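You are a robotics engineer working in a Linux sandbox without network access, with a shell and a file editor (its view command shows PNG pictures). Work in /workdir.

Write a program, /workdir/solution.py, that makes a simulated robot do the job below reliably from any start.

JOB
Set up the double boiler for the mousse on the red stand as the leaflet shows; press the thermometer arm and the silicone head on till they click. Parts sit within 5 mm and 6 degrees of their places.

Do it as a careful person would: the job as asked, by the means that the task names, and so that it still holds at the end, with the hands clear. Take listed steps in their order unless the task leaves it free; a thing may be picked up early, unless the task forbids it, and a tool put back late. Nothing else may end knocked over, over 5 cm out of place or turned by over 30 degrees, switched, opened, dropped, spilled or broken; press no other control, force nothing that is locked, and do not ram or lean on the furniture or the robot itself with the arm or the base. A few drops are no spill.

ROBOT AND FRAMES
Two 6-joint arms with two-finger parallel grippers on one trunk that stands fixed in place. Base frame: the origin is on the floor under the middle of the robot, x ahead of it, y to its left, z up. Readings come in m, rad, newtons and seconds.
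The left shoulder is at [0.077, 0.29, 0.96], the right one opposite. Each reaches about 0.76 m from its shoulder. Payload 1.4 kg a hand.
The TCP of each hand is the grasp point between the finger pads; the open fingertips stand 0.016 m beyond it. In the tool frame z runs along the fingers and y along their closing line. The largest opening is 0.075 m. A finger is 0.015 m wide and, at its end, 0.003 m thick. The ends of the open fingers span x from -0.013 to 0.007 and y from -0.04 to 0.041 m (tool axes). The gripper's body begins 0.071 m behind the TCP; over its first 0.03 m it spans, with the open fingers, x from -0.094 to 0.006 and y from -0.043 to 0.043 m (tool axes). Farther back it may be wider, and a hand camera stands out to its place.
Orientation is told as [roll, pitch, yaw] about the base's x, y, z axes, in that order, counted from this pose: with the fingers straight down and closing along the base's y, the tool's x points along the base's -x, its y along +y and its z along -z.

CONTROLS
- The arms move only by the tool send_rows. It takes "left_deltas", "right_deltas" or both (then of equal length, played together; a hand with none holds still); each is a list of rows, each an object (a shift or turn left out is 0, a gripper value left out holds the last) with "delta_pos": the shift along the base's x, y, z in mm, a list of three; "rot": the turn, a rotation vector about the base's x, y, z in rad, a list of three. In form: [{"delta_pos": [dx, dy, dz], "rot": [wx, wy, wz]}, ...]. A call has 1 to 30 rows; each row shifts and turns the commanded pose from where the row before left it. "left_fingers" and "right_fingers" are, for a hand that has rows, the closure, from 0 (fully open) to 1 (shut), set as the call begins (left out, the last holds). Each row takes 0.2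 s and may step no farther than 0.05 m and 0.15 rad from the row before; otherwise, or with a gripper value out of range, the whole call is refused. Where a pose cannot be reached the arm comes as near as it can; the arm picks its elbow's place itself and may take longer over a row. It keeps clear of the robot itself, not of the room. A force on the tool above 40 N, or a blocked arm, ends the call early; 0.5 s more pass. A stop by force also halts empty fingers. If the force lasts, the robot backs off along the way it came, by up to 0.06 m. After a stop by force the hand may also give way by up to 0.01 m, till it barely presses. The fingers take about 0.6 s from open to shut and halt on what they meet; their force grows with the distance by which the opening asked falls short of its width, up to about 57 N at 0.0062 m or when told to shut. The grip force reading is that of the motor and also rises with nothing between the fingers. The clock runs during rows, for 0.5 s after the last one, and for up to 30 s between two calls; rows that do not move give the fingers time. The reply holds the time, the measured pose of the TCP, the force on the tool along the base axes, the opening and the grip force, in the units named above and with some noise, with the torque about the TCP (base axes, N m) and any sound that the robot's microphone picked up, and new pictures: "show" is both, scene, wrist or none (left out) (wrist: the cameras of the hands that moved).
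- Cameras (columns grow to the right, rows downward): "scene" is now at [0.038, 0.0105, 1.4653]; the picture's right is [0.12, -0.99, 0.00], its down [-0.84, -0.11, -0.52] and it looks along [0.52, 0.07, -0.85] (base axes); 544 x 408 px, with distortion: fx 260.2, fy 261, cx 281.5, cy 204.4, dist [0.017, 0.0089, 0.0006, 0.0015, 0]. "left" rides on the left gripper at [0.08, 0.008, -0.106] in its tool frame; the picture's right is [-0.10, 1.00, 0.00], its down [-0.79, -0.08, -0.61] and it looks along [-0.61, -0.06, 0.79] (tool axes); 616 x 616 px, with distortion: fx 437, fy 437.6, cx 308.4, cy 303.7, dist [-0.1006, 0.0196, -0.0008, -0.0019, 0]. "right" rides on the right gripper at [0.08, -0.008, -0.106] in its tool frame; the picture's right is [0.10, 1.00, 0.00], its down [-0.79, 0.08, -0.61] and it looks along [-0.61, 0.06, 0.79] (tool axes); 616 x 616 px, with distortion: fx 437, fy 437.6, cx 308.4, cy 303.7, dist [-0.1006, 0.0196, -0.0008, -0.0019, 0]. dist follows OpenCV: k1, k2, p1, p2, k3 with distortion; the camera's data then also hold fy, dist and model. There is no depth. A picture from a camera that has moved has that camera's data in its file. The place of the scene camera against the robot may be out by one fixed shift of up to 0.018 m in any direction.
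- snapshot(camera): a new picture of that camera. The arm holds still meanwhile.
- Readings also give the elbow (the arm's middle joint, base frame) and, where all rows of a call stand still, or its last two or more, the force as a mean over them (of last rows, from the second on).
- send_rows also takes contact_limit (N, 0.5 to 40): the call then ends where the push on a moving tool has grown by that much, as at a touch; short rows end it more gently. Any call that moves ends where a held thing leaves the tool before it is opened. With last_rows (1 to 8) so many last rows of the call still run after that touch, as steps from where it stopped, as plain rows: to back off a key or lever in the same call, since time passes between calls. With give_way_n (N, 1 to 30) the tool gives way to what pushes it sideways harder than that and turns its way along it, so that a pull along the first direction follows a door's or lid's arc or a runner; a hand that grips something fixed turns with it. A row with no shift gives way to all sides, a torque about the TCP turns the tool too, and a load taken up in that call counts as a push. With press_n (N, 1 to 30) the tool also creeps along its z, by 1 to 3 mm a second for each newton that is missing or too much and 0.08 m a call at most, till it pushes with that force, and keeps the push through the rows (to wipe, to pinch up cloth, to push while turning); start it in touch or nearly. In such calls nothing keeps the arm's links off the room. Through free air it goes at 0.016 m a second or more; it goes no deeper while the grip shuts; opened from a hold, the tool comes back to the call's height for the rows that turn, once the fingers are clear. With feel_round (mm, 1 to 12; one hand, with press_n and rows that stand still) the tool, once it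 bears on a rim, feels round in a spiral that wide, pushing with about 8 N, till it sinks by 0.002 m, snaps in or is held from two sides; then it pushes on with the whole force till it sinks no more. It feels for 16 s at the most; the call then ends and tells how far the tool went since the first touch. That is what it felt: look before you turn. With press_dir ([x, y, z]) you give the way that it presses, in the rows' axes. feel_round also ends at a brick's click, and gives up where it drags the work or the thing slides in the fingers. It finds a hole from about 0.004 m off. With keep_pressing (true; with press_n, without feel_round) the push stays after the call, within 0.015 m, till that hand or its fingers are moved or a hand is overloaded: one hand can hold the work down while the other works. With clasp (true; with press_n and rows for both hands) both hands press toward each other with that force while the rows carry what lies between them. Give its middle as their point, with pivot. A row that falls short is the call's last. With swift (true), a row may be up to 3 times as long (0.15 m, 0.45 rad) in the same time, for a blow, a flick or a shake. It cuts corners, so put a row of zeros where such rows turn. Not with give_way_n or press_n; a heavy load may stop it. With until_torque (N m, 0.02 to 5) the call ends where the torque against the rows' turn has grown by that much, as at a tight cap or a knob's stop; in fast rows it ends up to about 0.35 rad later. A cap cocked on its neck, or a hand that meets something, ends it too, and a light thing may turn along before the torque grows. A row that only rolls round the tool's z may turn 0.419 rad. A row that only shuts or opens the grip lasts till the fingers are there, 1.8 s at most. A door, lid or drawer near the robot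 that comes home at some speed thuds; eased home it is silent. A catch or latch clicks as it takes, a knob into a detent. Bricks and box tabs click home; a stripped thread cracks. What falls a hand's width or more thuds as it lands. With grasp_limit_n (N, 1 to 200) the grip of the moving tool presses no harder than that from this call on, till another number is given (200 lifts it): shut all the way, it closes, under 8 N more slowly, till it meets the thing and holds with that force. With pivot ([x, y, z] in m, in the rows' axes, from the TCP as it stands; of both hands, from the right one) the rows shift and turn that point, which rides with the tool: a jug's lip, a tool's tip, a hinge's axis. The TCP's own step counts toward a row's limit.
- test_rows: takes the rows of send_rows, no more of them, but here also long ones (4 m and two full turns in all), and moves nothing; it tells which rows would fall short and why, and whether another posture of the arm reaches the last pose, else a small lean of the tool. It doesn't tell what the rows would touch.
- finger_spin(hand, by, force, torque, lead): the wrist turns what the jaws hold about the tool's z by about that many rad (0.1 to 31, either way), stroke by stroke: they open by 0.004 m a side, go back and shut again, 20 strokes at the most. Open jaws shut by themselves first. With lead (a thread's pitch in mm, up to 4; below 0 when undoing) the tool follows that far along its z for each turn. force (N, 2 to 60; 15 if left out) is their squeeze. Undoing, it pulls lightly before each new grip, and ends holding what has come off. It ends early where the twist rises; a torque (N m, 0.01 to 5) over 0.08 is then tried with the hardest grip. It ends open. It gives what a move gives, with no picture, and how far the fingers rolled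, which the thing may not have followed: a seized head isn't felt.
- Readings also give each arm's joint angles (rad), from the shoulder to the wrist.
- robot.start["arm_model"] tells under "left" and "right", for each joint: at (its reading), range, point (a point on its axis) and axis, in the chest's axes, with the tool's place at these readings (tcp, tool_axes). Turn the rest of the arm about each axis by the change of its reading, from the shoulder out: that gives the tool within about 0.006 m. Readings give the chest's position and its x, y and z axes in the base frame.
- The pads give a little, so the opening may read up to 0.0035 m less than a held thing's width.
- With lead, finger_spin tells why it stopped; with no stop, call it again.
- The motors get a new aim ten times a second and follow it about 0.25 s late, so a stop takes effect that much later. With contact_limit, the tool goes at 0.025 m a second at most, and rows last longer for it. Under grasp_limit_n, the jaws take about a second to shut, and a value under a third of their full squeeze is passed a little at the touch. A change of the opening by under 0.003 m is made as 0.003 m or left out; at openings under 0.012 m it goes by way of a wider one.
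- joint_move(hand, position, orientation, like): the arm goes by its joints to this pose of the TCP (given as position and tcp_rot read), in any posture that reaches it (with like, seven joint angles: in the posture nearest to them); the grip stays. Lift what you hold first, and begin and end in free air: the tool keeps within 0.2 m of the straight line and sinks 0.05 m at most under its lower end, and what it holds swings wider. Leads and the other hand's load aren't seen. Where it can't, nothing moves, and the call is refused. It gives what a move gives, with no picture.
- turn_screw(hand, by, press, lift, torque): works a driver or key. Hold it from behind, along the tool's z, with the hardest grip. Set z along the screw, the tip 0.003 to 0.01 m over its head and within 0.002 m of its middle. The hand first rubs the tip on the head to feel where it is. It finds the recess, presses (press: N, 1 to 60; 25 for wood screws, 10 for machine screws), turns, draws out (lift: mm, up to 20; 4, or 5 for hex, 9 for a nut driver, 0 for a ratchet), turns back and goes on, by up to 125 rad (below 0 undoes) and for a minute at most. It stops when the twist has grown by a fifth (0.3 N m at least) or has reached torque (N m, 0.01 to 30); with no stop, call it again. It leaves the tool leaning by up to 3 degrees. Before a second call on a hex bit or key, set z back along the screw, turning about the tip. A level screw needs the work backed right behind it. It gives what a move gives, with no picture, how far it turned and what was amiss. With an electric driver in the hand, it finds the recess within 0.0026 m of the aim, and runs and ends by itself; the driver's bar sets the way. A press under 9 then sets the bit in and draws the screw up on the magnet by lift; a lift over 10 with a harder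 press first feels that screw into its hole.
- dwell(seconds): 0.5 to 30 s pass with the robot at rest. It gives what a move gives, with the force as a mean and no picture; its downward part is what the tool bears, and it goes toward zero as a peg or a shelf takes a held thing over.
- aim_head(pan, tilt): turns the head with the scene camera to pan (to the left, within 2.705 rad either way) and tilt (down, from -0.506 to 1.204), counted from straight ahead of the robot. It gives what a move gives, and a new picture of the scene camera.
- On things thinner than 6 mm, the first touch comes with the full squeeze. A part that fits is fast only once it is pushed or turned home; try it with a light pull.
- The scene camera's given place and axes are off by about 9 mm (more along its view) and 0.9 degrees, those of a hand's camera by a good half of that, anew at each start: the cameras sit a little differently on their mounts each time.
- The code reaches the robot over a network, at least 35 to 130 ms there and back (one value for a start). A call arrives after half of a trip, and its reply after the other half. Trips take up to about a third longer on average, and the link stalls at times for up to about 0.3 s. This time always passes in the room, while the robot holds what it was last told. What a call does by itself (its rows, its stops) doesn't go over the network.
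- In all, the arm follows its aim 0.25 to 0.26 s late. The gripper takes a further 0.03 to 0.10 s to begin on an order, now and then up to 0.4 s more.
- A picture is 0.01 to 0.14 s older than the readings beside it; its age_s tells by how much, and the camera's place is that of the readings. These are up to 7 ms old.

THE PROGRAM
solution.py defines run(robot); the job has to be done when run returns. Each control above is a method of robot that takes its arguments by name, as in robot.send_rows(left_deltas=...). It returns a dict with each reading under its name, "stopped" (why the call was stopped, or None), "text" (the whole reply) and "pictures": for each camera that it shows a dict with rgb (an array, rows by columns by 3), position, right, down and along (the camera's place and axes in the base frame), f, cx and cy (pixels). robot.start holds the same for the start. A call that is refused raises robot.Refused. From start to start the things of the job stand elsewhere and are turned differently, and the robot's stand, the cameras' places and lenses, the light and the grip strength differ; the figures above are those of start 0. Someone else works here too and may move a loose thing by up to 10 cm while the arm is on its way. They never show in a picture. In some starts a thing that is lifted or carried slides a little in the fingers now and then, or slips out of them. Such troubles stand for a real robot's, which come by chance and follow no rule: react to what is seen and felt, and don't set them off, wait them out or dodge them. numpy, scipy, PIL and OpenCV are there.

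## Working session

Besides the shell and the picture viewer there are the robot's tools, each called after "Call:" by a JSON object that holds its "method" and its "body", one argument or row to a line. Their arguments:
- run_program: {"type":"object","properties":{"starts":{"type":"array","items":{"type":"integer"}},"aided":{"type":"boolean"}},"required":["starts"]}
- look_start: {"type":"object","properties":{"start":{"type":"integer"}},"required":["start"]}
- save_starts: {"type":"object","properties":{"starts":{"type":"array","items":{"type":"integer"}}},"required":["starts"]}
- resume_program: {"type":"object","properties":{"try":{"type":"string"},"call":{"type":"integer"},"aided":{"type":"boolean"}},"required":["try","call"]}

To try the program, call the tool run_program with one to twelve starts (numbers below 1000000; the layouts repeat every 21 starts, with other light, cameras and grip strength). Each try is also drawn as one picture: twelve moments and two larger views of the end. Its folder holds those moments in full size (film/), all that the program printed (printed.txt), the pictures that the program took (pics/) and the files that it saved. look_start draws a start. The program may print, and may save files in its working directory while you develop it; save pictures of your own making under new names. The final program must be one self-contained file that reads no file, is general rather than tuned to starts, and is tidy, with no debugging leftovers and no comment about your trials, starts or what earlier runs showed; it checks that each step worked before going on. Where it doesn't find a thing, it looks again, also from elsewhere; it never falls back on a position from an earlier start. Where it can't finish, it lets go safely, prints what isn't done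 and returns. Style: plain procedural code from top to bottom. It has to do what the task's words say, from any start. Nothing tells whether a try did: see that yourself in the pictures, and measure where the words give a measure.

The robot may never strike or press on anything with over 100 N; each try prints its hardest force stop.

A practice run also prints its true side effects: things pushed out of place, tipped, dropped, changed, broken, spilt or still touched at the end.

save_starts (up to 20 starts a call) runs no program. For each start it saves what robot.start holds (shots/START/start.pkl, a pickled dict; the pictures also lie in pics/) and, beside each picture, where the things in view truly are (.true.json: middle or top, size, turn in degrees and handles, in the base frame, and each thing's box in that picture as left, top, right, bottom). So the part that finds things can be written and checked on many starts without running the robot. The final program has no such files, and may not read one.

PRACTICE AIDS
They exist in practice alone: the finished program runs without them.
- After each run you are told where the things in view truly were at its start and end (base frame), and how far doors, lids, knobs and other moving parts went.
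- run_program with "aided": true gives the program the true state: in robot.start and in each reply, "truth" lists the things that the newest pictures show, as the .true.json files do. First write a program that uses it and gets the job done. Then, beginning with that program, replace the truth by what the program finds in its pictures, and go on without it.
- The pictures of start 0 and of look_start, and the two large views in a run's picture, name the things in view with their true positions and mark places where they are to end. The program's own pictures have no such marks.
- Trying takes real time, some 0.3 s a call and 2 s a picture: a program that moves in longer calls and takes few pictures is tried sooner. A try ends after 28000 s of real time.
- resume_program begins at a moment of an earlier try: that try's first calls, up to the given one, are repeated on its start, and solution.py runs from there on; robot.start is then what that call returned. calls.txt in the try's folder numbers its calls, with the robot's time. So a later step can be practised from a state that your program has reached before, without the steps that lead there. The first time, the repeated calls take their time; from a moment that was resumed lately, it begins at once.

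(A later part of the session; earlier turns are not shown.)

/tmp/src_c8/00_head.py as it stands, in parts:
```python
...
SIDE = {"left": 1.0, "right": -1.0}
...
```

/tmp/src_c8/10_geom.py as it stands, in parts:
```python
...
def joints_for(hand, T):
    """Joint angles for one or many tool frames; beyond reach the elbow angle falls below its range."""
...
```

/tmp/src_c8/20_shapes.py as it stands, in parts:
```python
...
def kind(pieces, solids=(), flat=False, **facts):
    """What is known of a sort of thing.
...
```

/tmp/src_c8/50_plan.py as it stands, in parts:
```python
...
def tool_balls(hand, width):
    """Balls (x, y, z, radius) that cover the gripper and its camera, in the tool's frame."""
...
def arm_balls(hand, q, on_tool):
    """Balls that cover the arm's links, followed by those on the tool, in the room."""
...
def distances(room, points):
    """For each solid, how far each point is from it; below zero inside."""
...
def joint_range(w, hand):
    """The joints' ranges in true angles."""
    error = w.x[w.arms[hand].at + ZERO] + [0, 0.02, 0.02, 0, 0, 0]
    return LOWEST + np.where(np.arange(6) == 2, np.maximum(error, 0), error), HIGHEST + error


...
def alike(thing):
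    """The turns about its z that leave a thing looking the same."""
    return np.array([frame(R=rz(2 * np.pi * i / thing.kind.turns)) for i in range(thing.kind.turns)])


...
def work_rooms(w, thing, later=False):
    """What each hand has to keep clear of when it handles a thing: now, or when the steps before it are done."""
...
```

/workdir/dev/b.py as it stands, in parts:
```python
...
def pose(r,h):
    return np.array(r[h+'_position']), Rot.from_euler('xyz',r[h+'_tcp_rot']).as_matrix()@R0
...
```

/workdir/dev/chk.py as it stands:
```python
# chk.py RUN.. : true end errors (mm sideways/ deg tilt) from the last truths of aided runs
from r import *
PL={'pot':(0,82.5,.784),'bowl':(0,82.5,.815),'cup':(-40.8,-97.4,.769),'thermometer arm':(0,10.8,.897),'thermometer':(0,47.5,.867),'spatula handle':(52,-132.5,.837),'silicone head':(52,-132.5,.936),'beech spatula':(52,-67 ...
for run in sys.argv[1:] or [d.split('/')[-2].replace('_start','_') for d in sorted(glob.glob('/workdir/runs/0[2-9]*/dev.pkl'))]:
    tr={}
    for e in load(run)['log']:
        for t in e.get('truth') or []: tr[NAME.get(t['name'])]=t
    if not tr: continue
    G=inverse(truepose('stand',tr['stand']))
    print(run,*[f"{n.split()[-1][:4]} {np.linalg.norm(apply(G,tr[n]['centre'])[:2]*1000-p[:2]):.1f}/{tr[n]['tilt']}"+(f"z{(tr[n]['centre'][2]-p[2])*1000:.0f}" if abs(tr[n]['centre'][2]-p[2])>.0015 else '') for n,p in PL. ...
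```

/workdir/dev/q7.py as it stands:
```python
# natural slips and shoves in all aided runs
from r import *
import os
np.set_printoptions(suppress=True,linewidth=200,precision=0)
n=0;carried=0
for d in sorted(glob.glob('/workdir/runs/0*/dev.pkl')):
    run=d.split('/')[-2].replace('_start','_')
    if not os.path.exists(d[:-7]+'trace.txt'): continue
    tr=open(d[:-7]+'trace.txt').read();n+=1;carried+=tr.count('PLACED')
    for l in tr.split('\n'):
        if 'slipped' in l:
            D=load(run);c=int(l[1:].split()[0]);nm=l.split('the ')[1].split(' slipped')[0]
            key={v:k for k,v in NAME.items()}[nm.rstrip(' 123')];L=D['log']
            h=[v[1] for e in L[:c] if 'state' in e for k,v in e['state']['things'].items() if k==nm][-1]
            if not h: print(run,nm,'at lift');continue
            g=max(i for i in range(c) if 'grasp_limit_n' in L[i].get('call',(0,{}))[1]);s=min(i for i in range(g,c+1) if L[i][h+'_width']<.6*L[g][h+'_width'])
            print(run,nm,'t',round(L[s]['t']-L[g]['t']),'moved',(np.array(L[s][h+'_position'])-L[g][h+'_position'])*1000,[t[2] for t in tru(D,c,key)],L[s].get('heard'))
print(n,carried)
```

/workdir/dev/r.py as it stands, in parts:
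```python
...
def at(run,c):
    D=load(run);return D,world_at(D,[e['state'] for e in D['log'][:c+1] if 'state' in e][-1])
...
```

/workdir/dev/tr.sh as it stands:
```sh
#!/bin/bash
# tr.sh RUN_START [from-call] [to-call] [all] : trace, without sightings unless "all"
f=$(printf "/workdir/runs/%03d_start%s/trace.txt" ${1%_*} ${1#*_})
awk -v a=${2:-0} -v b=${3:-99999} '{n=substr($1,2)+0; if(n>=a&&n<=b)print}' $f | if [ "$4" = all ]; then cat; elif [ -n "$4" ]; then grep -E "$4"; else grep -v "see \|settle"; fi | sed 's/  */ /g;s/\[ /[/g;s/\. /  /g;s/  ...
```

Call:
{"method": "run_program", "body": {
  "starts": [46,49,50,51,53,55,56,57,59,60,84,68],
  "aided": true
}}

```text
start 46: the program ran to its end; ended at 1286 s after 533 calls; force stops 0; side effects: none; picture: runs/035_start46/film.png
truly, at the start (base frame, m): pot stand middle [0.48, 0.068, 0.821], turned -90.0 degrees; small steel pot middle [0.369, 0.451, 0.776], turned -39.0 degrees; small glass bowl middle [0.597, 0.413, 0.773], turned -6.0 degrees; chocolate chunk middle [0.351, -0.096, 0.748], turned 89.0 degrees; chocolate chunk middle [0.348, 0.219, 0.748], turned 3.0 degrees; chocolate chunk middle [0.321, 0.174, 0.756], turned -86.0 degrees; yolk cup middle [0.313, 0.281, 0.761], turned -93.0 degrees; beech spatula middle [0.514, -0.312, 0.763], turned -91.0 degrees; spatula handle middle [0.501, -0.254, 0.764], turned -108.0 degrees; dial thermometer middle [0.66, -0.206, 0.755], turned -74.0 degrees; silicone head middle [0.455, -0.179, 0.765], turned -91.0 degrees; thermometer arm middle [0.552, -0.181, 0.755], turned 179.0 degrees; chocolate platter middle [0.323, 0.1, 0.744], turned -90.0 degrees; utensil rest middle [0.526, -0.244, 0.793], turned -91.0 degrees; double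 boiler leaflet middle [0.721, 0.098, 0.873], turned -92.0 degrees
truly, at the end (base frame, m): pot stand middle [0.48, 0.068, 0.821], turned -90.0 degrees; small steel pot middle [0.479, 0.152, 0.784], turned -91.0 degrees; small glass bowl middle [0.479, 0.151, 0.815], turned -24.0 degrees; chocolate chunk middle [0.501, 0.14, 0.795], turned 148.0 degrees; chocolate chunk middle [0.48, 0.175, 0.795], turned -1.0 degrees; chocolate chunk middle [0.459, 0.14, 0.795], turned 31.0 degrees; yolk cup middle [0.439, -0.029, 0.769], turned -158.0 degrees; beech spatula middle [0.532, 0.001, 0.863], turned -88.0 degrees; spatula handle middle [0.531, -0.063, 0.837], turned -90.0 degrees; dial thermometer middle [0.481, 0.116, 0.867], turned 43.0 degrees; silicone head middle [0.531, -0.063, 0.936], turned -92.0 degrees; thermometer arm middle [0.48, 0.08, 0.897], turned -91.0 degrees; utensil rest middle [0.526, -0.244, 0.793], turned -92.0 degrees; chocolate platter middle [0.323, 0.1, 0.744], turned -90.0 degrees; door lever middle [0.139, 0.622, 1.021], turned to -0.0 degrees (shut 0.0, open 40.0)
truly, parts that move: door lever turns from 0 (shut) to 40 (open) degrees: -0 at the start, -0 to -0 on the way, -0 at the end
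the thermometer lies differently
the thermometer lies differently
the thermometer lies differently
the thermometer lies differently
the thermometer lies differently
no free way for the right hand
no free way for the right hand
the right arm was stopped on its way
The double boiler is set up.

start 49: the program ran to its end; ended at 971 s after 410 calls; force stops 0; side effects: none; picture: runs/035_start49/film.png
truly, at the start (base frame, m): pot stand middle [0.477, 0.028, 0.821], turned -90.0 degrees; small steel pot middle [0.324, 0.447, 0.776], turned -74.0 degrees; small glass bowl middle [0.641, 0.381, 0.773], turned -177.0 degrees; chocolate chunk middle [0.596, 0.105, 0.748], turned -58.0 degrees; chocolate chunk middle [0.341, -0.15, 0.748], turned 165.0 degrees; chocolate chunk middle [0.297, 0.175, 0.748], turned 163.0 degrees; yolk cup middle [0.442, 0.285, 0.761], turned -14.0 degrees; beech spatula middle [0.405, -0.364, 0.763], turned -89.0 degrees; spatula handle middle [0.408, -0.303, 0.764], turned -89.0 degrees; dial thermometer middle [0.446, -0.224, 0.759], turned -66.0 degrees; silicone head middle [0.341, -0.234, 0.765], turned -89.0 degrees; thermometer arm middle [0.633, -0.23, 0.747], turned 116.0 degrees; chocolate platter middle [0.343, 0.033, 0.744], turned -91.0 degrees; utensil rest middle [0.414, -0.295, 0.793], turned -89.0 degrees; door lever middle [0.139, 0.572, 1.021], turned to -0.0 degrees (shut 0.0, open 40.0)
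truly, at the end (base frame, m): pot stand middle [0.477, 0.028, 0.821], turned -90.0 degrees; small steel pot middle [0.476, 0.112, 0.784], turned 91.0 degrees; small glass bowl middle [0.476, 0.112, 0.815], turned 115.0 degrees; chocolate chunk middle [0.477, 0.134, 0.795], turned -91.0 degrees; chocolate chunk middle [0.498, 0.098, 0.795], turned -121.0 degrees; chocolate chunk middle [0.457, 0.098, 0.795], turned -61.0 degrees; yolk cup middle [0.434, -0.069, 0.769], turned -5.0 degrees; beech spatula middle [0.526, -0.041, 0.863], turned -89.0 degrees; spatula handle middle [0.528, -0.106, 0.837], turned -90.0 degrees; dial thermometer middle [0.476, 0.075, 0.867], turned 128.0 degrees; silicone head middle [0.528, -0.106, 0.936], turned -88.0 degrees; thermometer arm middle [0.477, 0.039, 0.897], turned -90.0 degrees; utensil rest middle [0.414, -0.295, 0.793], turned -89.0 degrees; door lever middle [0.139, 0.572, 1.021], turned to -0.0 degrees (shut 0.0, open 40.0); chocolate platter middle [0.343, 0.033, 0.744], turned -91.0 degrees
truly, parts that move: door lever turns from 0 (shut) to 40 (open) degrees: -0 at the start, -0 to -0 on the way, -0 at the end
The double boiler is set up.

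start 50: the program ran to its end; ended at 886 s after 361 calls; force stops 0; side effects: none; picture: runs/035_start50/film.png
truly, at the start (base frame, m): pot stand middle [0.472, -0.018, 0.821], turned -92.0 degrees; small steel pot middle [0.388, 0.315, 0.776], turned -93.0 degrees; small glass bowl middle [0.665, 0.294, 0.773], turned 87.0 degrees; chocolate chunk middle [0.272, 0.29, 0.748], turned -11.0 degrees; chocolate chunk middle [0.336, -0.21, 0.748], turned 138.0 degrees; chocolate chunk middle [0.324, -0.149, 0.748], turned 14.0 degrees; yolk cup middle [0.29, 0.131, 0.761], turned -75.0 degrees; beech spatula middle [0.396, -0.471, 0.763], turned -92.0 degrees; spatula handle middle [0.403, -0.412, 0.764], turned -92.0 degrees; dial thermometer middle [0.542, -0.341, 0.755], turned 85.0 degrees; silicone head middle [0.34, -0.338, 0.765], turned -92.0 degrees; thermometer arm middle [0.438, -0.342, 0.755], turned 178.0 degrees; chocolate platter middle [0.316, -0.017, 0.744], turned -98.0 degrees; door lever middle [0.139, 0.472, 1.021], turned to -0.0 degrees (shut 0.0, open 40.0); utensil rest middle [0.409, -0.404, 0.793], turned -92.0 degrees; double boiler leaflet middle [0.691, -0.054, 0.873], turned -88.0 degrees
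truly, at the end (base frame, m): pot stand middle [0.472, -0.018, 0.821], turned -92.0 degrees; small steel pot middle [0.475, 0.063, 0.784], turned 87.0 degrees; small glass bowl middle [0.475, 0.064, 0.815], turned 83.0 degrees; chocolate chunk middle [0.493, 0.053, 0.795], turned -122.0 degrees; chocolate chunk middle [0.475, 0.088, 0.795], turned 88.0 degrees; chocolate chunk middle [0.454, 0.052, 0.795], turned 117.0 degrees; yolk cup middle [0.428, -0.114, 0.769], turned -98.0 degrees; beech spatula middle [0.522, -0.087, 0.863], turned -91.0 degrees; spatula handle middle [0.52, -0.152, 0.837], turned -91.0 degrees; dial thermometer middle [0.474, 0.029, 0.867], turned -113.0 degrees; silicone head middle [0.52, -0.152, 0.936], turned -89.0 degrees; thermometer arm middle [0.473, -0.007, 0.897], turned -92.0 degrees; door lever middle [0.139, 0.472, 1.021], turned to -0.0 degrees (shut 0.0, open 40.0); utensil rest middle [0.409, -0.404, 0.793], turned -92.0 degrees; chocolate platter middle [0.316, -0.017, 0.744], turned -98.0 degrees
truly, parts that move: door lever turns from 0 (shut) to 40 (open) degrees: -0 at the start, -0 to -0 on the way, -0 at the end
The double boiler is set up.

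start 51: the program ran to its end; ended at 1191 s after 554 calls; force stops 0; side effects: none; picture: runs/035_start51/film.png
truly, at the start (base frame, m): pot stand middle [0.521, 0.05, 0.821], turned -91.0 degrees; small steel pot middle [0.426, 0.368, 0.776], turned -86.0 degrees; small glass bowl middle [0.605, 0.367, 0.773], turned -96.0 degrees; chocolate chunk middle [0.374, 0.1, 0.756], turned 87.0 degrees; chocolate chunk middle [0.332, 0.003, 0.752], turned -70.0 degrees; chocolate chunk middle [0.368, -0.161, 0.748], turned 168.0 degrees; yolk cup middle [0.384, 0.196, 0.761], turned -68.0 degrees; beech spatula middle [0.562, -0.37, 0.763], turned -93.0 degrees; spatula handle middle [0.569, -0.31, 0.764], turned -93.0 degrees; dial thermometer middle [0.708, -0.292, 0.755], turned -104.0 degrees; silicone head middle [0.507, -0.235, 0.765], turned -93.0 degrees; thermometer arm middle [0.386, -0.021, 0.755], turned -79.0 degrees; chocolate platter middle [0.377, 0.029, 0.744], turned -90.0 degrees; utensil rest middle [0.576, -0.302, 0.793], turned -93.0 degrees; door lever middle [0.189, 0.572, 1.021], turned to -0.0 degrees (shut 0.0, open 40.0); double boiler leaflet middle [0.757, 0.052, 0.873], turned -93.0 degrees
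truly, at the end (base frame, m): pot stand middle [0.521, 0.05, 0.821], turned -91.0 degrees; small steel pot middle [0.522, 0.133, 0.784], turned 91.0 degrees; small glass bowl middle [0.521, 0.133, 0.815], turned -104.0 degrees; chocolate chunk middle [0.523, 0.155, 0.795], turned 89.0 degrees; chocolate chunk middle [0.542, 0.12, 0.795], turned -33.0 degrees; chocolate chunk middle [0.503, 0.122, 0.795], turned -62.0 degrees; yolk cup middle [0.479, -0.047, 0.769], turned -99.0 degrees; beech spatula middle [0.572, -0.019, 0.863], turned -92.0 degrees; spatula handle middle [0.571, -0.084, 0.837], turned -94.0 degrees; dial thermometer middle [0.521, 0.097, 0.867], turned 157.0 degrees; silicone head middle [0.571, -0.083, 0.936], turned -93.0 degrees; thermometer arm middle [0.521, 0.061, 0.897], turned -91.0 degrees; door lever middle [0.189, 0.572, 1.021], turned to -0.0 degrees (shut 0.0, open 40.0); utensil rest middle [0.577, -0.301, 0.793], turned -93.0 degrees; chocolate platter middle [0.377, 0.03, 0.744], turned -90.0 degrees
truly, parts that move: door lever turns from 0 (shut) to 40 (open) degrees: -0 at the start, -0 to -0 on the way, -0 at the end
the chunk 2 is not where it was
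the spatula handle slipped out of the fingers
the beech spatula slipped out of the fingers
the beech spatula slipped out of the fingers
the beech spatula slipped out of the fingers
The double boiler is set up.

start 53: the program ran to its end; ended at 957 s after 392 calls; force stops 0; side effects: none; picture: runs/035_start53/film.png
truly, at the start (base frame, m): pot stand middle [0.483, -0.008, 0.821], turned -90.0 degrees; small steel pot middle [0.362, 0.345, 0.776], turned -90.0 degrees; small glass bowl middle [0.59, 0.337, 0.773], turned -142.0 degrees; chocolate chunk middle [0.356, -0.027, 0.756], turned 23.0 degrees; chocolate chunk middle [0.339, -0.153, 0.748], turned -2.0 degrees; chocolate chunk middle [0.279, 0.115, 0.748], turned 123.0 degrees; yolk cup middle [0.347, 0.161, 0.761], turned 154.0 degrees; beech spatula middle [0.458, -0.398, 0.763], turned -89.0 degrees; spatula handle middle [0.461, -0.338, 0.764], turned -89.0 degrees; dial thermometer middle [0.522, -0.223, 0.759], turned 171.0 degrees; silicone head middle [0.394, -0.268, 0.765], turned -89.0 degrees; thermometer arm middle [0.626, -0.348, 0.751], turned 107.0 degrees; chocolate platter middle [0.338, -0.027, 0.744], turned -84.0 degrees; utensil rest middle [0.467, -0.33, 0.793], turned -89.0 degrees; door lever middle [0.139, 0.522, 1.021], turned to -0.0 degrees (shut 0.0, open 40.0); double boiler leaflet middle [0.727, 0.0, 0.873], turned -90.0 degrees
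truly, at the end (base frame, m): pot stand middle [0.483, -0.008, 0.821], turned -90.0 degrees; small steel pot middle [0.481, 0.076, 0.784], turned 91.0 degrees; small glass bowl middle [0.481, 0.075, 0.815], turned -155.0 degrees; chocolate chunk middle [0.503, 0.062, 0.795], turned 58.0 degrees; chocolate chunk middle [0.482, 0.098, 0.795], turned 0.0 degrees; chocolate chunk middle [0.462, 0.061, 0.795], turned 31.0 degrees; yolk cup middle [0.442, -0.106, 0.769], turned 140.0 degrees; beech spatula middle [0.536, -0.075, 0.863], turned -92.0 degrees; spatula handle middle [0.535, -0.141, 0.837], turned -88.0 degrees; dial thermometer middle [0.482, 0.039, 0.867], turned -178.0 degrees; silicone head middle [0.535, -0.14, 0.936], turned -87.0 degrees; thermometer arm middle [0.482, 0.003, 0.897], turned -89.0 degrees; door lever middle [0.139, 0.522, 1.021], turned to -0.0 degrees (shut 0.0, open 40.0); utensil rest middle [0.458, -0.331, 0.793], turned -89.0 degrees; chocolate platter middle [0.338, -0.027, 0.744], turned -84.0 degrees
truly, parts that move: door lever turns from 0 (shut) to 40 (open) degrees: -0 at the start, -0 to -0 on the way, -0 at the end
The double boiler is set up.

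start 55: the program ran to its end; ended at 963 s after 384 calls; force stops 0; side effects: none; picture: runs/035_start55/film.png
truly, at the start (base frame, m): pot stand middle [0.477, 0.076, 0.821], turned -85.0 degrees; small steel pot middle [0.381, 0.441, 0.776], turned -89.0 degrees; small glass bowl middle [0.677, 0.422, 0.773], turned 10.0 degrees; chocolate chunk middle [0.266, 0.396, 0.748], turned -12.0 degrees; chocolate chunk middle [0.33, -0.057, 0.748], turned 166.0 degrees; chocolate chunk middle [0.329, 0.147, 0.756], turned -110.0 degrees; yolk cup middle [0.292, 0.22, 0.761], turned 23.0 degrees; beech spatula middle [0.452, -0.3, 0.763], turned -91.0 degrees; spatula handle middle [0.457, -0.24, 0.764], turned -91.0 degrees; dial thermometer middle [0.604, -0.19, 0.755], turned -54.0 degrees; silicone head middle [0.393, -0.167, 0.765], turned -91.0 degrees; thermometer arm middle [0.313, 0.006, 0.755], turned -153.0 degrees; chocolate platter middle [0.328, 0.075, 0.744], turned -91.0 degrees; utensil rest middle [0.463, -0.232, 0.793], turned -91.0 degrees; double boiler leaflet middle [0.731, 0.087, 0.873], turned -91.0 degrees; door lever middle [0.139, 0.622, 1.021], turned to -0.0 degrees (shut 0.0, open 40.0)
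truly, at the end (base frame, m): pot stand middle [0.477, 0.076, 0.821], turned -85.0 degrees; small steel pot middle [0.471, 0.158, 0.784], turned 94.0 degrees; small glass bowl middle [0.47, 0.157, 0.815], turned -72.0 degrees; chocolate chunk middle [0.452, 0.146, 0.795], turned -55.0 degrees; chocolate chunk middle [0.468, 0.182, 0.795], turned 94.0 degrees; chocolate chunk middle [0.492, 0.148, 0.795], turned 154.0 degrees; yolk cup middle [0.444, -0.024, 0.769], turned -12.0 degrees; beech spatula middle [0.534, 0.012, 0.863], turned -89.0 degrees; spatula handle middle [0.54, -0.051, 0.837], turned -87.0 degrees; dial thermometer middle [0.473, 0.124, 0.867], turned 43.0 degrees; silicone head middle [0.54, -0.051, 0.936], turned -88.0 degrees; thermometer arm middle [0.476, 0.087, 0.897], turned -85.0 degrees; utensil rest middle [0.463, -0.232, 0.793], turned -91.0 degrees; door lever middle [0.139, 0.622, 1.021], turned to -0.0 degrees (shut 0.0, open 40.0); chocolate platter middle [0.329, 0.075, 0.744], turned -92.0 degrees
truly, parts that move: door lever turns from 0 (shut) to 40 (open) degrees: -0 at the start, -0 to -0 on the way, -0 at the end
The double boiler is set up.

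start 56: the program ran to its end; ended at 1283 s after 520 calls; force stops 0; side effects: db chocolate2 on the floor; picture: runs/035_start56/film.png
truly, at the start (base frame, m): pot stand middle [0.56, 0.085, 0.821], turned -83.0 degrees; small steel pot middle [0.42, 0.489, 0.776], turned -44.0 degrees; small glass bowl middle [0.697, 0.44, 0.773], turned -127.0 degrees; chocolate chunk middle [0.554, 0.313, 0.748], turned -34.0 degrees; chocolate chunk middle [0.349, 0.23, 0.748], turned 175.0 degrees; chocolate chunk middle [0.338, 0.05, 0.755], turned 32.0 degrees; yolk cup middle [0.351, 0.301, 0.761], turned 40.0 degrees; beech spatula middle [0.466, -0.292, 0.763], turned -97.0 degrees; spatula handle middle [0.471, -0.237, 0.764], turned -109.0 degrees; dial thermometer middle [0.588, -0.266, 0.758], turned 98.0 degrees; silicone head middle [0.411, -0.155, 0.765], turned -93.0 degrees; thermometer arm middle [0.374, -0.057, 0.747], turned -40.0 degrees; chocolate platter middle [0.373, 0.1, 0.744], turned -90.0 degrees; utensil rest middle [0.48, -0.222, 0.793], turned -93.0 degrees
truly, at the end (base frame, m): pot stand middle [0.56, 0.085, 0.821], turned -83.0 degrees; small steel pot middle [0.55, 0.169, 0.784], turned -85.0 degrees; small glass bowl middle [0.55, 0.171, 0.815], turned 168.0 degrees; chocolate chunk middle [0.546, 0.19, 0.795], turned -83.0 degrees; chocolate chunk middle [0.532, 0.154, 0.795], turned -53.0 degrees; chocolate chunk middle [0.357, -0.102, 0.008], turned 108.0 degrees; yolk cup middle [0.351, 0.301, 0.761], turned 40.0 degrees; beech spatula middle [0.466, -0.292, 0.763], turned -97.0 degrees; spatula handle middle [0.471, -0.237, 0.764], turned -109.0 degrees; dial thermometer middle [0.588, -0.266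, 0.758], turned 98.0 degrees; silicone head middle [0.411, -0.155, 0.765], turned -93.0 degrees; thermometer arm middle [0.374, -0.057, 0.747], turned -40.0 degrees; utensil rest middle [0.48, -0.222, 0.793], turned -93.0 degrees; door lever middle [0.189, 0.622, 1.021], turned to -0.0 degrees (shut 0.0, open 40.0); chocolate platter middle [0.373, 0.1, 0.744], turned -90.0 degrees
truly, parts that move: door lever turns from 0 (shut) to 40 (open) degrees: -0 at the start, -0 to -0 on the way, -0 at the end
the chunk 3 slipped out of the fingers
the chunk 3 is not to be seen
the chunk 3 is not to be seen
the chunk 3 is not to be seen
the chunk 3 is not to be seen
the chunk 3 is not to be seen
the chunk 3 is not to be seen
the chunk 3 is not to be seen
the chunk 3 is not to be seen
the chunk 3 is not to be seen
the chunk 3 could not be put in its place
Not done: chunk 3, cup, thermometer arm, thermometer, spatula handle, silicone head, beech spatula

start 57: the program ran to its end; ended at 986 s after 406 calls; force stops 0; side effects: none; picture: runs/035_start57/film.png
truly, at the start (base frame, m): pot stand middle [0.488, 0.102, 0.821], turned -80.0 degrees; small steel pot middle [0.353, 0.436, 0.776], turned 59.0 degrees; small glass bowl middle [0.61, 0.451, 0.773], turned -148.0 degrees; chocolate chunk middle [0.299, -0.077, 0.748], turned 9.0 degrees; chocolate chunk middle [0.31, 0.171, 0.756], turned -141.0 degrees; chocolate chunk middle [0.287, 0.003, 0.752], turned 26.0 degrees; yolk cup middle [0.315, 0.271, 0.761], turned 110.0 degrees; beech spatula middle [0.434, -0.318, 0.763], turned -92.0 degrees; spatula handle middle [0.441, -0.258, 0.764], turned -92.0 degrees; dial thermometer middle [0.585, -0.268, 0.755], turned 115.0 degrees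; silicone head middle [0.378, -0.184, 0.765], turned -92.0 degrees; thermometer arm middle [0.458, -0.177, 0.755], turned 106.0 degrees; chocolate platter middle [0.323, 0.1, 0.744], turned -90.0 degrees; utensil rest middle [0.447, -0.25, 0.793], turned -92.0 degrees
truly, at the end (base frame, m): pot stand middle [0.488, 0.102, 0.821], turned -80.0 degrees; small steel pot middle [0.472, 0.184, 0.784], turned -80.0 degrees; small glass bowl middle [0.473, 0.184, 0.815], turned 177.0 degrees; chocolate chunk middle [0.456, 0.169, 0.795], turned 130.0 degrees; chocolate chunk middle [0.47, 0.206, 0.795], turned -170.0 degrees; chocolate chunk middle [0.496, 0.175, 0.795], turned 158.0 degrees; yolk cup middle [0.464, -0.001, 0.769], turned 82.0 degrees; beech spatula middle [0.552, 0.045, 0.863], turned -78.0 degrees; spatula handle middle [0.563, -0.019, 0.837], turned -77.0 degrees; dial thermometer middle [0.48, 0.15, 0.867], turned -171.0 degrees; silicone head middle [0.563, -0.019, 0.936], turned -77.0 degrees; thermometer arm middle [0.487, 0.113, 0.897], turned -80.0 degrees; utensil rest middle [0.447, -0.25, 0.793], turned -92.0 degrees; chocolate platter middle [0.323, 0.1, 0.744], turned -90.0 degrees; door lever middle [0.139, 0.622, 1.021], turned to -0.0 degrees (shut 0.0, open 40.0)
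truly, parts that move: door lever turns from 0 (shut) to 40 (open) degrees: -0 at the start, -0 to -0 on the way, -0 at the end
the bowl is not where it was
The double boiler is set up.

start 59: the program ran to its end; ended at 1021 s after 423 calls; force stops 0; side effects: none; picture: runs/035_start59/film.png
truly, at the start (base frame, m): pot stand middle [0.544, -0.018, 0.821], turned -86.0 degrees; small steel pot middle [0.478, 0.304, 0.776], turned 177.0 degrees; small glass bowl middle [0.696, 0.362, 0.773], turned 171.0 degrees; chocolate chunk middle [0.347, 0.085, 0.756], turned -164.0 degrees; chocolate chunk middle [0.385, -0.051, 0.756], turned 175.0 degrees; chocolate chunk middle [0.315, -0.018, 0.748], turned -3.0 degrees; yolk cup middle [0.375, 0.152, 0.761], turned -81.0 degrees; beech spatula middle [0.552, -0.411, 0.763], turned -90.0 degrees; spatula handle middle [0.556, -0.351, 0.764], turned -90.0 degrees; dial thermometer middle [0.696, -0.327, 0.759], turned 5.0 degrees; silicone head middle [0.49, -0.279, 0.765], turned -90.0 degrees; thermometer arm middle [0.405, -0.345, 0.747], turned -88.0 degrees; chocolate platter middle [0.373, 0.0, 0.744], turned -90.0 degrees; utensil rest middle [0.562, -0.343, 0.793], turned -90.0 degrees
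truly, at the end (base frame, m): pot stand middle [0.544, -0.018, 0.821], turned -86.0 degrees; small steel pot middle [0.538, 0.066, 0.784], turned 96.0 degrees; small glass bowl middle [0.538, 0.066, 0.815], turned 167.0 degrees; chocolate chunk middle [0.518, 0.052, 0.795], turned -57.0 degrees; chocolate chunk middle [0.537, 0.087, 0.795], turned 94.0 degrees; chocolate chunk middle [0.559, 0.055, 0.795], turned 63.0 degrees; yolk cup middle [0.51, -0.118, 0.769], turned -108.0 degrees; beech spatula middle [0.602, -0.081, 0.863], turned -88.0 degrees; spatula handle middle [0.605, -0.146, 0.837], turned -85.0 degrees; dial thermometer middle [0.541, 0.03, 0.867], turned 70.0 degrees; silicone head middle [0.606, -0.146, 0.936], turned -83.0 degrees; thermometer arm middle [0.544, -0.007, 0.897], turned -86.0 degrees; door lever middle [0.189, 0.522, 1.021], turned to -0.0 degrees (shut 0.0, open 40.0); utensil rest middle [0.562, -0.343, 0.793], turned -90.0 degrees; chocolate platter middle [0.373, 0.0, 0.744], turned -90.0 degrees
truly, parts that move: door lever turns from 0 (shut) to 40 (open) degrees: -0 at the start, -0 to -0 on the way, -0 at the end
The double boiler is set up.

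start 60: the program ran to its end; ended at 419 s after 122 calls; force stops 0; side effects: none; picture: runs/035_start60/film.png
truly, at the start (base frame, m): pot stand middle [0.447, 0.129, 0.821], turned -94.0 degrees; small steel pot middle [0.317, 0.453, 0.776], turned 178.0 degrees; small glass bowl middle [0.564, 0.429, 0.773], turned 25.0 degrees; chocolate chunk middle [0.247, -0.081, 0.748], turned -150.0 degrees; chocolate chunk middle [0.238, 0.121, 0.753], turned 97.0 degrees; chocolate chunk middle [0.304, -0.031, 0.748], turned -71.0 degrees; yolk cup middle [0.257, 0.293, 0.761], turned 32.0 degrees; beech spatula middle [0.357, -0.297, 0.763], turned -90.0 degrees; spatula handle middle [0.36, -0.237, 0.764], turned -90.0 degrees; dial thermometer middle [0.418, -0.134, 0.755], turned -14.0 degrees; silicone head middle [0.294, -0.166, 0.765], turned -90.0 degrees; thermometer arm middle [0.654, -0.16, 0.747], turned 158.0 degrees; chocolate platter middle [0.279, 0.123, 0.744], turned -96.0 degrees; utensil rest middle [0.366, -0.228, 0.793], turned -90.0 degrees; double boiler leaflet middle [0.677, 0.1, 0.873], turned -90.0 degrees
truly, at the end (base frame, m): pot stand middle [0.447, 0.129, 0.821], turned -94.0 degrees; small steel pot middle [0.452, 0.212, 0.784], turned 84.0 degrees; small glass bowl middle [0.453, 0.211, 0.815], turned -78.0 degrees; chocolate chunk middle [0.247, -0.081, 0.748], turned -150.0 degrees; chocolate chunk middle [0.238, 0.121, 0.753], turned 97.0 degrees; chocolate chunk middle [0.304, -0.031, 0.748], turned -71.0 degrees; yolk cup middle [0.257, 0.293, 0.761], turned 32.0 degrees; beech spatula middle [0.357, -0.297, 0.763], turned -90.0 degrees; spatula handle middle [0.36, -0.237, 0.764], turned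 -90.0 degrees; dial thermometer middle [0.418, -0.134, 0.755], turned -14.0 degrees; silicone head middle [0.294, -0.166, 0.765], turned -90.0 degrees; thermometer arm middle [0.654, -0.16, 0.747], turned 158.0 degrees; utensil rest middle [0.366, -0.228, 0.793], turned -90.0 degrees; chocolate platter middle [0.279, 0.123, 0.744], turned -96.0 degrees; door lever middle [0.089, 0.622, 1.021], turned to -0.0 degrees (shut 0.0, open 40.0); double boiler leaflet middle [0.677, 0.1, 0.873], turned -90.0 degrees
truly, parts that move: door lever turns from 0 (shut) to 40 (open) degrees: -0 at the start, -0 to -0 on the way, -0 at the end
no grip reaches the chunk 1
no grip reaches the chunk 1
no grip reaches the chunk 1
no grip reaches the chunk 1
no grip reaches the chunk 1
no grip reaches the chunk 1
no grip reaches the chunk 1
no grip reaches the chunk 1
no grip reaches the chunk 1
no grip reaches the chunk 1
the chunk 1 could not be put in its place
Not done: chunk 1, chunk 2, chunk 3, cup, thermometer arm, thermometer, spatula handle, silicone head, beech spatula

start 84: the program ran to its end; ended at 1057 s after 457 calls; force stops 0; side effects: none; picture: runs/035_start84/film.png
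truly, at the start (base frame, m): pot stand middle [0.584, 0.036, 0.821], turned -89.0 degrees; small steel pot middle [0.444, 0.349, 0.776], turned 135.0 degrees; small glass bowl middle [0.71, 0.372, 0.773], turned -86.0 degrees; chocolate chunk middle [0.367, -0.037, 0.748], turned -179.0 degrees; chocolate chunk middle [0.378, 0.022, 0.752], turned 34.0 degrees; chocolate chunk middle [0.422, -0.107, 0.752], turned -161.0 degrees; yolk cup middle [0.424, 0.135, 0.761], turned -91.0 degrees; beech spatula middle [0.545, -0.397, 0.763], turned -94.0 degrees; spatula handle middle [0.553, -0.337, 0.764], turned -94.0 degrees; dial thermometer middle [0.603, -0.191, 0.758], turned -176.0 degrees; silicone head middle [0.492, -0.262, 0.765], turned -94.0 degrees; thermometer arm middle [0.413, -0.154, 0.747], turned -180.0 degrees; chocolate platter middle [0.423, 0.0, 0.744], turned -90.0 degrees; utensil rest middle [0.56, -0.329, 0.793], turned -94.0 degrees
truly, at the end (base frame, m): pot stand middle [0.584, 0.036, 0.821], turned -89.0 degrees; small steel pot middle [0.583, 0.12, 0.784], turned 92.0 degrees; small glass bowl middle [0.584, 0.12, 0.815], turned -92.0 degrees; chocolate chunk middle [0.565, 0.108, 0.795], turned -151.0 degrees; chocolate chunk middle [0.603, 0.107, 0.795], turned -30.0 degrees; chocolate chunk middle [0.581, 0.141, 0.795], turned 180.0 degrees; yolk cup middle [0.543, -0.062, 0.769], turned -107.0 degrees; beech spatula middle [0.636, -0.032, 0.863], turned -88.0 degrees; spatula handle middle [0.638, -0.095, 0.837], turned -89.0 degrees; dial thermometer middle [0.582, 0.083, 0.867], turned -179.0 degrees; silicone head middle [0.638, -0.095, 0.936], turned -87.0 degrees; thermometer arm middle [0.584, 0.047, 0.897], turned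 -89.0 degrees; door lever middle [0.239, 0.522, 1.021], turned to -0.0 degrees (shut 0.0, open 40.0); utensil rest middle [0.56, -0.329, 0.793], turned -94.0 degrees; chocolate platter middle [0.423, 0.0, 0.744], turned -90.0 degrees
truly, parts that move: door lever turns from 0 (shut) to 40 (open) degrees: -0 at the start, -0 to -0 on the way, -0 at the end
The double boiler is set up.

start 68: the program ran to its end; ended at 1125 s after 477 calls; force stops 0; side effects: none; picture: runs/035_start68/film.png
truly, at the start (base frame, m): pot stand middle [0.549, 0.037, 0.821], turned -93.0 degrees; small steel pot middle [0.41, 0.443, 0.776], turned -177.0 degrees; small glass bowl middle [0.654, 0.392, 0.773], turned -56.0 degrees; chocolate chunk middle [0.405, 0.133, 0.753], turned -11.0 degrees; chocolate chunk middle [0.385, 0.027, 0.756], turned -11.0 degrees; chocolate chunk middle [0.384, -0.12, 0.748], turned -27.0 degrees; yolk cup middle [0.435, 0.276, 0.761], turned -68.0 degrees; beech spatula middle [0.46, -0.347, 0.763], turned -91.0 degrees; spatula handle middle [0.465, -0.287, 0.764], turned -91.0 degrees; dial thermometer middle [0.602, -0.288, 0.755], turned 123.0 degrees; silicone head middle [0.4, -0.215, 0.765], turned -91.0 degrees; thermometer arm middle [0.498, -0.217, 0.755], turned 179.0 degrees; chocolate platter middle [0.366, 0.076, 0.744], turned -90.0 degrees; utensil rest middle [0.471, -0.279, 0.793], turned -91.0 degrees
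truly, at the end (base frame, m): pot stand middle [0.547, 0.107, 0.821], turned -93.0 degrees; small steel pot middle [0.552, 0.189, 0.784], turned 86.0 degrees; small glass bowl middle [0.552, 0.189, 0.815], turned -64.0 degrees; chocolate chunk middle [0.573, 0.177, 0.795], turned -33.0 degrees; chocolate chunk middle [0.532, 0.18, 0.795], turned 27.0 degrees; chocolate chunk middle [0.553, 0.213, 0.795], turned -94.0 degrees; yolk cup middle [0.501, 0.012, 0.769], turned -152.0 degrees; beech spatula middle [0.593, 0.038, 0.863], turned -92.0 degrees; spatula handle middle [0.593, -0.027, 0.837], turned -92.0 degrees; dial thermometer middle [0.549, 0.154, 0.867], turned 118.0 degrees; silicone head middle [0.593, -0.027, 0.936], turned -90.0 degrees; thermometer arm middle [0.548, 0.118, 0.897], turned -93.0 degrees; door lever middle [0.189, 0.572, 1.021], turned to -0.0 degrees (shut 0.0, open 40.0); utensil rest middle [0.471, -0.279, 0.793], turned -91.0 degrees; chocolate platter middle [0.366, 0.076, 0.744], turned -90.0 degrees
truly, parts that move: door lever turns from 0 (shut) to 40 (open) degrees: -0 at the start, -0 to -0 on the way, -0 at the end
the thermometer lies differently
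The double boiler is set up.
```

```bash
cd /workdir/dev; python3 chk.py 35_{46,49,50,51,53,55,57,59,84,68}; python3 q7.py | grep 035; ./tr.sh 35_56 0 999 "MOVE chunk 3|slipped"; ./tr.sh 35_60 0 130 "FOUND chunk|AGAIN done" | head -8
```

```text
35_46 pot 1.8/0 bowl 1.1/0 cup 0.4/0 arm 1.2/0 ther 1.1/0 hand 1.8/0 head 1.8/0 spat 0.5/0
35_49 pot 1.8/0 bowl 1.8/0 cup 2.2/0 arm 0.2/0 ther 1.1/0 hand 1.8/0 head 1.8/0 spat 3.4/2
35_50 pot 1.5/0 bowl 0.5/0 cup 0.2/0 arm 0.7/0 ther 0.6/0 hand 0.7/0 head 0.7/0 spat 0.5/0
35_51 pot 0.7/0 bowl 1.5/0 cup 0.6/0 arm 0.3/0 ther 1.0/0 hand 0.7/0 head 0.5/1 spat 0.6/0
35_53 pot 2.5/0 bowl 2.1/0 cup 0.6/0 arm 1.0/0 ther 1.1/0 hand 0.5/0 head 0.5/0 spat 1.1/0
35_55 pot 1.2/0 bowl 1.2/0 cup 1.0/0 arm 0.2/0 ther 0.7/0 hand 0.6/0 head 0.6/0 spat 1.5/0
35_57 pot 1.8/0 bowl 1.0/0 cup 0.7/0 arm 0.9/0 ther 1.2/0 hand 0.9/0 head 0.9/0 spat 1.2/0
35_59 pot 1.7/0 bowl 1.7/0 cup 0.1/0 arm 0.8/0 ther 0.7/0 hand 0.6/0 head 1.0/0 spat 1.6/0
35_84 pot 1.6/0 bowl 2.1/0 cup 1.9/0 arm 0.3/0 ther 1.3/0 hand 0.6/0 head 0.6/0 spat 1.8/0
35_68 pot 0.8/0 bowl 0.8/0 cup 0.2/0 arm 0.5/0 ther 0.7/0 hand 1.4/0 head 1.4/0 spat 2.6/2
035_51 spatula handle t 6 moved [-36.  41.  50.] [90] None
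035_51 beech spatula at lift
035_51 beech spatula t 7 moved [61.  4. 96.] [90] None
035_51 beech spatula at lift
035_56 chunk 3 t 7 moved [ 13.   8. 105.] [0, 0, 0] thud, thud
[163 p66] MOVE chunk 3 left gap 11 grip [0 0 5.] from [337 55 747.] q [45 28 125 16 84 -107.]
[176 p70] MOVE chunk 3 left gap 0 grip [0 0 5.] from [336 54 785.] q [45 20 126 21 84 -106.]
[179 p70] SETBACK the chunk 3 slipped out of the fingers
[25 p9] FOUND chunk 1 left 9 [228 124.4 753.2] [0.88] tilt 19
[25 p9] FOUND chunk 2 left 9 [294.5 -29 747.5] [0.87] tilt 2
[33 p13] FOUND chunk 3 right 13 [237.5 -77.6 746.9] [0.85] tilt 3
[35 p14] FOUND chunk 3 right 14 [237.6 -77.2 747.5] [0.92] tilt 3
[96 p40] AGAIN done chunk 1 [0.1 2.7 -7.1] 
[99 p41] AGAIN done chunk 1 [-0.4 -2 6.9] 
[102 p42] AGAIN done chunk 1 [-0.2 -0.2 0.9] 
[105 p43] AGAIN done chunk 1 [-0.2 -0.2 0.9] 
```

```bash
cd /workdir && sed -n '/^def supports/,/^def holds/p' src/50_plan.py
```

```text
def supports(w):
    """The table and the boards that things may lie on."""
    return gather([table_solid()] + solids_of(w, [thing for thing in known(w) if thing.kind.flat]))


def surroundings(w, hand, skip=(), sink=0.0):
    """All that a hand has to keep clear of. Flat supports count as lower by `sink`: fingertips work close to them.

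    The hands stay over the stretch that the things take up, since the room to the left of it is not surveyed.
    """
    solids = solids_of(w, [thing for thing in known(w) if thing.hand != hand and thing.name not in skip])
    solids.append(table_solid(w.clutter))
    solids = [(shifted(T, -sink * UP) if min(sizes[:2]) > 0.028 and sizes[4] > 1 else T, sizes) for T, sizes in solids]
    limit = 1000 * w.left_limit
    solids += [box(550, 850, 0, 905, -100), drum(60, 0, 1600), drum(55, 0, 1010, 60, 300), drum(55, 0, 1010, 60, -300),
               box(3000, 200, 0, 2000, 0, limit + 100), box(500, 200, 900, 1080, 0, limit + 50)]
    other = OTHER[hand]
    for q in [true_joints(w, other)] + w.arms[other].bound:
        solids += ball_solids(arm_balls(other, q, tool_balls(other, OPEN)[:7]), 0.015)
        T, sizes = box(125, 140, -110, 28, -44)
        solids.append((forward(other, q) @ T, sizes))
    return gather(solids)


def gaps(room, hand, q, on_tool):
    balls = arm_balls(hand, q, on_tool)
    return (distances(room, balls[:, :3]) - balls[:, 3]).min(1)


def clearance(room, hand, q, on_tool):
    return gaps(room, hand, q, on_tool).min()


def joint_range(w, hand):
    """The joints' ranges in true angles."""
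    error = w.x[w.arms[hand].at + ZERO] + [0, 0.02, 0.02, 0, 0, 0]
    return LOWEST + np.where(np.arange(6) == 2, np.maximum(error, 0), error), HIGHEST + error


def strain(w, hand, q):
    """A cost that grows toward the ends of the joints' ranges and is endless beyond them."""
    lowest, highest = joint_range(w, hand)
    spare = np.minimum(q - lowest, highest - q)
    near = np.exp(-np.maximum(spare, 0) / [0.1, 0.1, 0.25, 0.08, 0.2, 0.08])
    return np.where(spare.min(-1) > 0, (near + 3 * near ** 3) @ [2, 2, 4, 2, 2, 2], np.inf)


def within_range(w, hand, T):
    """Joint angles that bring the TCP to a frame's place; where the ranges forbid its turn, the tool leans."""
    lowest, highest = joint_range(w, hand)
    exact = joints_for(hand, T)
    q = np.clip(exact, lowest, highest)
    weights = np.array([1, 1, 1, 0.03, 0.03, 0.03])
    for _ in range(0 if np.array_equal(q, exact) else 8):
        now = forward(hand, q)
        error = np.r_[T[:3, 3] - now[:3, 3], untwist(T @ inverse(now))[3:]] * weights
        J = jacobian(hand, q) * weights[:, None] * ((q > lowest) & (q < highest))
        q = np.clip(q + np.linalg.solve(J.T @ J + 1e-3 * np.eye(6), J.T @ error), lowest, highest)
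    return q


def over(w, hand, T, way, height, balls):
    """A posture that has the tool off a frame by a height, or by less if that stretches the arm or is too close."""
    room = surroundings(w, hand)
    while True:
        q = within_range(w, hand, shifted(T, height * way))
        height -= 0.01
        if height < HOVER or w.arms[hand].held or (q[2] > 0.56 and clearance(room, hand, q, balls) > 0.012):
            return q


def route(w, hand, goal):
    """Joint angles, one set a row, that lead to the goal round all that is known; slow where the way is narrow."""
    arm = w.arms[hand]
    room, balls, start = surroundings(w, hand), moving_balls(w, hand), true_joints(w, hand)
    ends = np.array([forward(hand, q)[:3, 3] for q in (start, goal)])
    end_gaps = np.array([gaps(room, hand, q, balls) for q in (start, goal)]) - 0.003
    level = arm.held.pose[:3, 2] if arm.held and arm.held.kind.vessel else None
    tilt = 0 if level is None else 0.15 + max(np.arccos(min(forward(hand, q)[2, :3] @ level, 1)) for q in (start, goal))

    def gap_at(q, margin):
        T, gap = forward(hand, q), gaps(room, hand, q, balls)
        need = (end_gaps + 8 * margin * np.linalg.norm(T[:3, 3] - ends, axis=1, keepdims=True)).min(0)
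        clear = (gap >= np.minimum(need, margin)).all()
        return gap.min() if clear and (level is None or T[2, :3] @ level > np.cos(tilt)) else None

    def leg(a, b, margin):
        rows, share = [], 0.0
        while share < 1:
            q = a + share * (b - a)
            gap = gap_at(q, margin)
            if gap is None:
                return None
            ahead = arm_balls(hand, q + 0.001 * (b - a), balls) - arm_balls(hand, q, balls)
            speed = 1000 * np.linalg.norm(ahead, axis=1).max()
            spin = np.linalg.norm(jacobian(hand, q)[3:] @ (b - a))
            share += 1 / max(speed / np.clip(0.6 * gap, 0.012, 0.045), spin / 0.13, np.abs(b - a).max() / 0.16, 1)
            rows.append(a + min(share, 1) * (b - a))
        return rows

    for margin, count, wild in [(0.03, 0, 0), (0.03, 40, 0), (0.025, 80, 0.4), (0.02, 120, 1), (0.012, 200, 1)]:
        nodes = [start, goal]
        for i in range(count):
            q = start + [0, 1, w.rng.random()][i % 3] * (goal - start)
            T = forward(hand, q + i % 2 * wild * w.rng.normal(0, [0, 0, 0, 0.4, 0.3, 0.7]))
            if level is not None:
                T = turned(T, turn_onto(T[:3, :3] @ level, UP), T[:3, 3])
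            aside = w.rng.normal([-0.02, 0], 0.06) * min(i // 6 / 5, 1.5)
            q = within_range(w, hand, shifted(T, [*aside, w.rng.uniform(0.02, 0.2 + 0.15 * wild)]))
            if gap_at(q, margin) is not None:
                nodes.append(q)
        nodes = np.array(nodes)
        lengths = np.linalg.norm((nodes[:, None] - nodes) * [1, 1, 1, 0.6, 0.5, 0.4], axis=2) + 0.05
        legs = {}
        while len(legs) < 250:
            before = dijkstra(lengths, indices=0, return_predecessors=True)[1]
            if before[1] < 0:
                break
            pairs = [(before[1], 1)]
            while pairs[0][0]:
                pairs.insert(0, (before[pairs[0][0]], pairs[0][0]))
            for a, b in pairs:
                if (a, b) not in legs:
                    legs[a, b] = leg(nodes[a], nodes[b], margin)
                if legs[a, b] is None:
                    lengths[a, b] = lengths[b, a] = 0
                    break
            else:
                return sum([legs[pair] for pair in pairs], [])
    raise Setback(f"no free way for the {hand} hand")


# ---------------------------------------------------------------- choosing a grip

HOVER = 0.035
HELD = -1


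def alike(thing):
    """The turns about its z that leave a thing looking the same."""
    return np.array([frame(R=rz(2 * np.pi * i / thing.kind.turns)) for i in range(thing.kind.turns)])


def raised(frames, by):
    frames = frames.copy()
    frames[..., 2, 3] += by
    return frames


def work_rooms(w, thing, later=False):
    """What each hand has to keep clear of when it handles a thing: now, or when the steps before it are done."""
    view = SimpleNamespace(**vars(w))
    view.things = {name: SimpleNamespace(**vars(other)) for name, other in w.things.items()}
    view.arms = {hand: SimpleNamespace(**{**vars(arm), "q": parked(hand)}) for hand, arm in w.arms.items()}
    for name in list(w.steps)[:list(w.steps).index(thing.name) if later else 0]:
        view.things[name].pose, view.things[name].on_stand = goal_of(view, view.things[name]), False
    return {hand: surroundings(view, hand, [thing.name], sink=0.008) for hand in SIDE}, goal_of(view, thing)


def parked(hand):
    return joints_for(hand, frame([0.36, 0.31 * SIDE[hand], 1.06], ry(np.pi - 0.6)))


def grip_of(w, thing, i):
    """One of a thing's grips by its number; HELD is the one that it really has in the fingers."""
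    if i == HELD:
        return SimpleNamespace(**{**vars(w.arms[thing.hand].grip), "tool": inverse(thing.pose)})
    return thing.kind.grips[i]


def holds(w, rooms, thing, pose, rise, choices, least=0.002):
```

```bash
cd /workdir/dev && cat > q8.py <<'E'
from r import *
D,w=at('35_60',105);t=w.things['chunk 1'];print(t.pose,w.left_limit)
rooms=work_rooms(w,t)[0];out=[]
for h in SIDE:
  lo,hi=joint_range(w,h)
  for i,g in enumerate(t.kind.grips):
    for k,P in enumerate(t.pose@alike(t)):
        q=joints_for(h,P@g.tool);sp=np.minimum(q-lo,hi-q)
        b=arm_balls(h,q,tool_balls(h,g.width+.008));d=distances(rooms[h],b[:,:3])-b[:,3];j=np.unravel_index(d.argmin(),d.shape)
        out.append((min(sp.min(),0)*100+min(d.min(),.005)*1000,h,i,k,np.degrees(q).round(),round(sp.min(),2),round(d.min()*1000),[int(x) for x in j],b[j[1]]))
for o in sorted(out,key=lambda o:-o[0])[:10]: print(*o[1:])
E
python3 q8.py; sed -n '1,/^def gather/p' ../src/50_plan.py; python3 r.py 35_60 "[0,9]" 2 616 raw
```

```text
[[ 0.96 -0.13 -0.24  0.23]
 [ 0.15  0.99  0.07  0.12]
 [ 0.23 -0.11  0.97  0.75]
 [ 0.    0.    0.    1.  ]] 0.5404909768447745
left 111 1 [ 63.  61.  90.  70. 112.  -5.] 0.29 -6 [40, 29] [0.19 0.04 0.81 0.02]
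left 112 1 [ 63.  56.  96.  63. 111.  -7.] 0.4 -8 [40, 29] [0.19 0.05 0.81 0.02]
left 0 0 [ 27.  40. 117.  43.  70.  30.] 0.7 -8 [23, 9] [0.39 0.13 0.87 0.04]
left 19 2 [ 27.  40. 117.  43.  70.  30.] 0.7 -8 [23, 9] [0.39 0.13 0.87 0.04]
left 113 1 [ 63.  51. 102.  57. 110.  -8.] 0.4 -10 [40, 29] [0.18 0.06 0.82 0.02]
left 113 2 [ 27.  41. 116.  43.  70.  30.] 0.71 -11 [23, 9] [0.4  0.13 0.87 0.04]
left 0 3 [ 63.  50. 103.  57. 110.  -8.] 0.4 -11 [40, 29] [0.18 0.06 0.82 0.02]
left 19 1 [ 63.  50. 103.  57. 110.  -8.] 0.4 -11 [40, 29] [0.18 0.06 0.82 0.02]
left 1 3 [ 63.  45. 108.  51. 110. -10.] 0.41 -13 [40, 29] [0.18 0.06 0.83 0.02]
left 20 1 [ 63.  45. 108.  51. 110. -10.] 0.41 -13 [40, 29] [0.18 0.06 0.83 0.02]
# ---------------------------------------------------------------- keeping clear

@lru_cache(maxsize=None)
def tool_balls(hand, width):
    """Balls (x, y, z, radius) that cover the gripper and its camera, in the tool's frame."""
    balls = [(92, 9 * SIDE[hand], -121, 27), (55, 0, -121, 12), (20, 0, -121, 12)]
    balls += [(-44, 0, z, 37) for z in (-115, -140, -166, -190)]
    balls += [(x, y, -85, 20) for x in (-81, -56, -32, -7) for y in (-35, -12, 12, 35)]
    roots = [(x, 12.5, -56, 10) for x in range(-77, 0, 12)] + [(x, 19, -48, 3.5) for x in range(-84, -30, 12)]
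    roots += [(-84, 6, -48, 3.5), (-72, 6, -48, 3.5)]
    balls += [(x, side * (500 * width + y), z, r) for x, y, z, r in roots for side in (1, -1)]
    for z in (14.3, 9, 2, -5, -13, -22, -32, -44):
        front, back, inner, outer = [np.interp(z, FINGER[:, 0], column) for column in FINGER.T[1:]]
        for share in np.linspace(0, 1, int((front - back) / 12) + 3):
            r = max(1.7, (outer - inner) / 2 * (1 - 0.5 * share))
            x = front - r + share * (back - front + 2 * r)
            balls += [(x, side * (500 * width + inner + r), z, r) for side in (1, -1)]
    return np.array(balls) / 1000


def load_balls(thing, in_tool):
    return np.c_[apply(in_tool, thing.kind.points), np.zeros(len(thing.kind.points))]


def moving_balls(w, hand):
    arm = w.arms[hand]
    balls = tool_balls(hand, arm.width)
    return np.vstack([balls, load_balls(arm.held, arm.held.pose)]) if arm.held else balls


def arm_balls(hand, q, on_tool):
    """Balls that cover the arm's links, followed by those on the tool, in the room."""
    (_, shoulder, elbow, wrist, centre, _), axes, T = joint_frames(hand, q)
    crook = elbow + rz(-SIDE[hand] * q[0]) @ ry(q[1] + q[2]) @ [-0.06, 0, 0.03]
    middles = np.vstack([np.linspace(shoulder, elbow, 6)[3:], np.linspace(crook, wrist, 6),
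                         centre + 0.062 * SIDE[hand] * axes[4], apply(T, on_tool[:, :3])])
    return np.c_[middles, np.r_[[0.05] * 3, [0.042] * 7, on_tool[:, 3]]]


def gather(solids):
```

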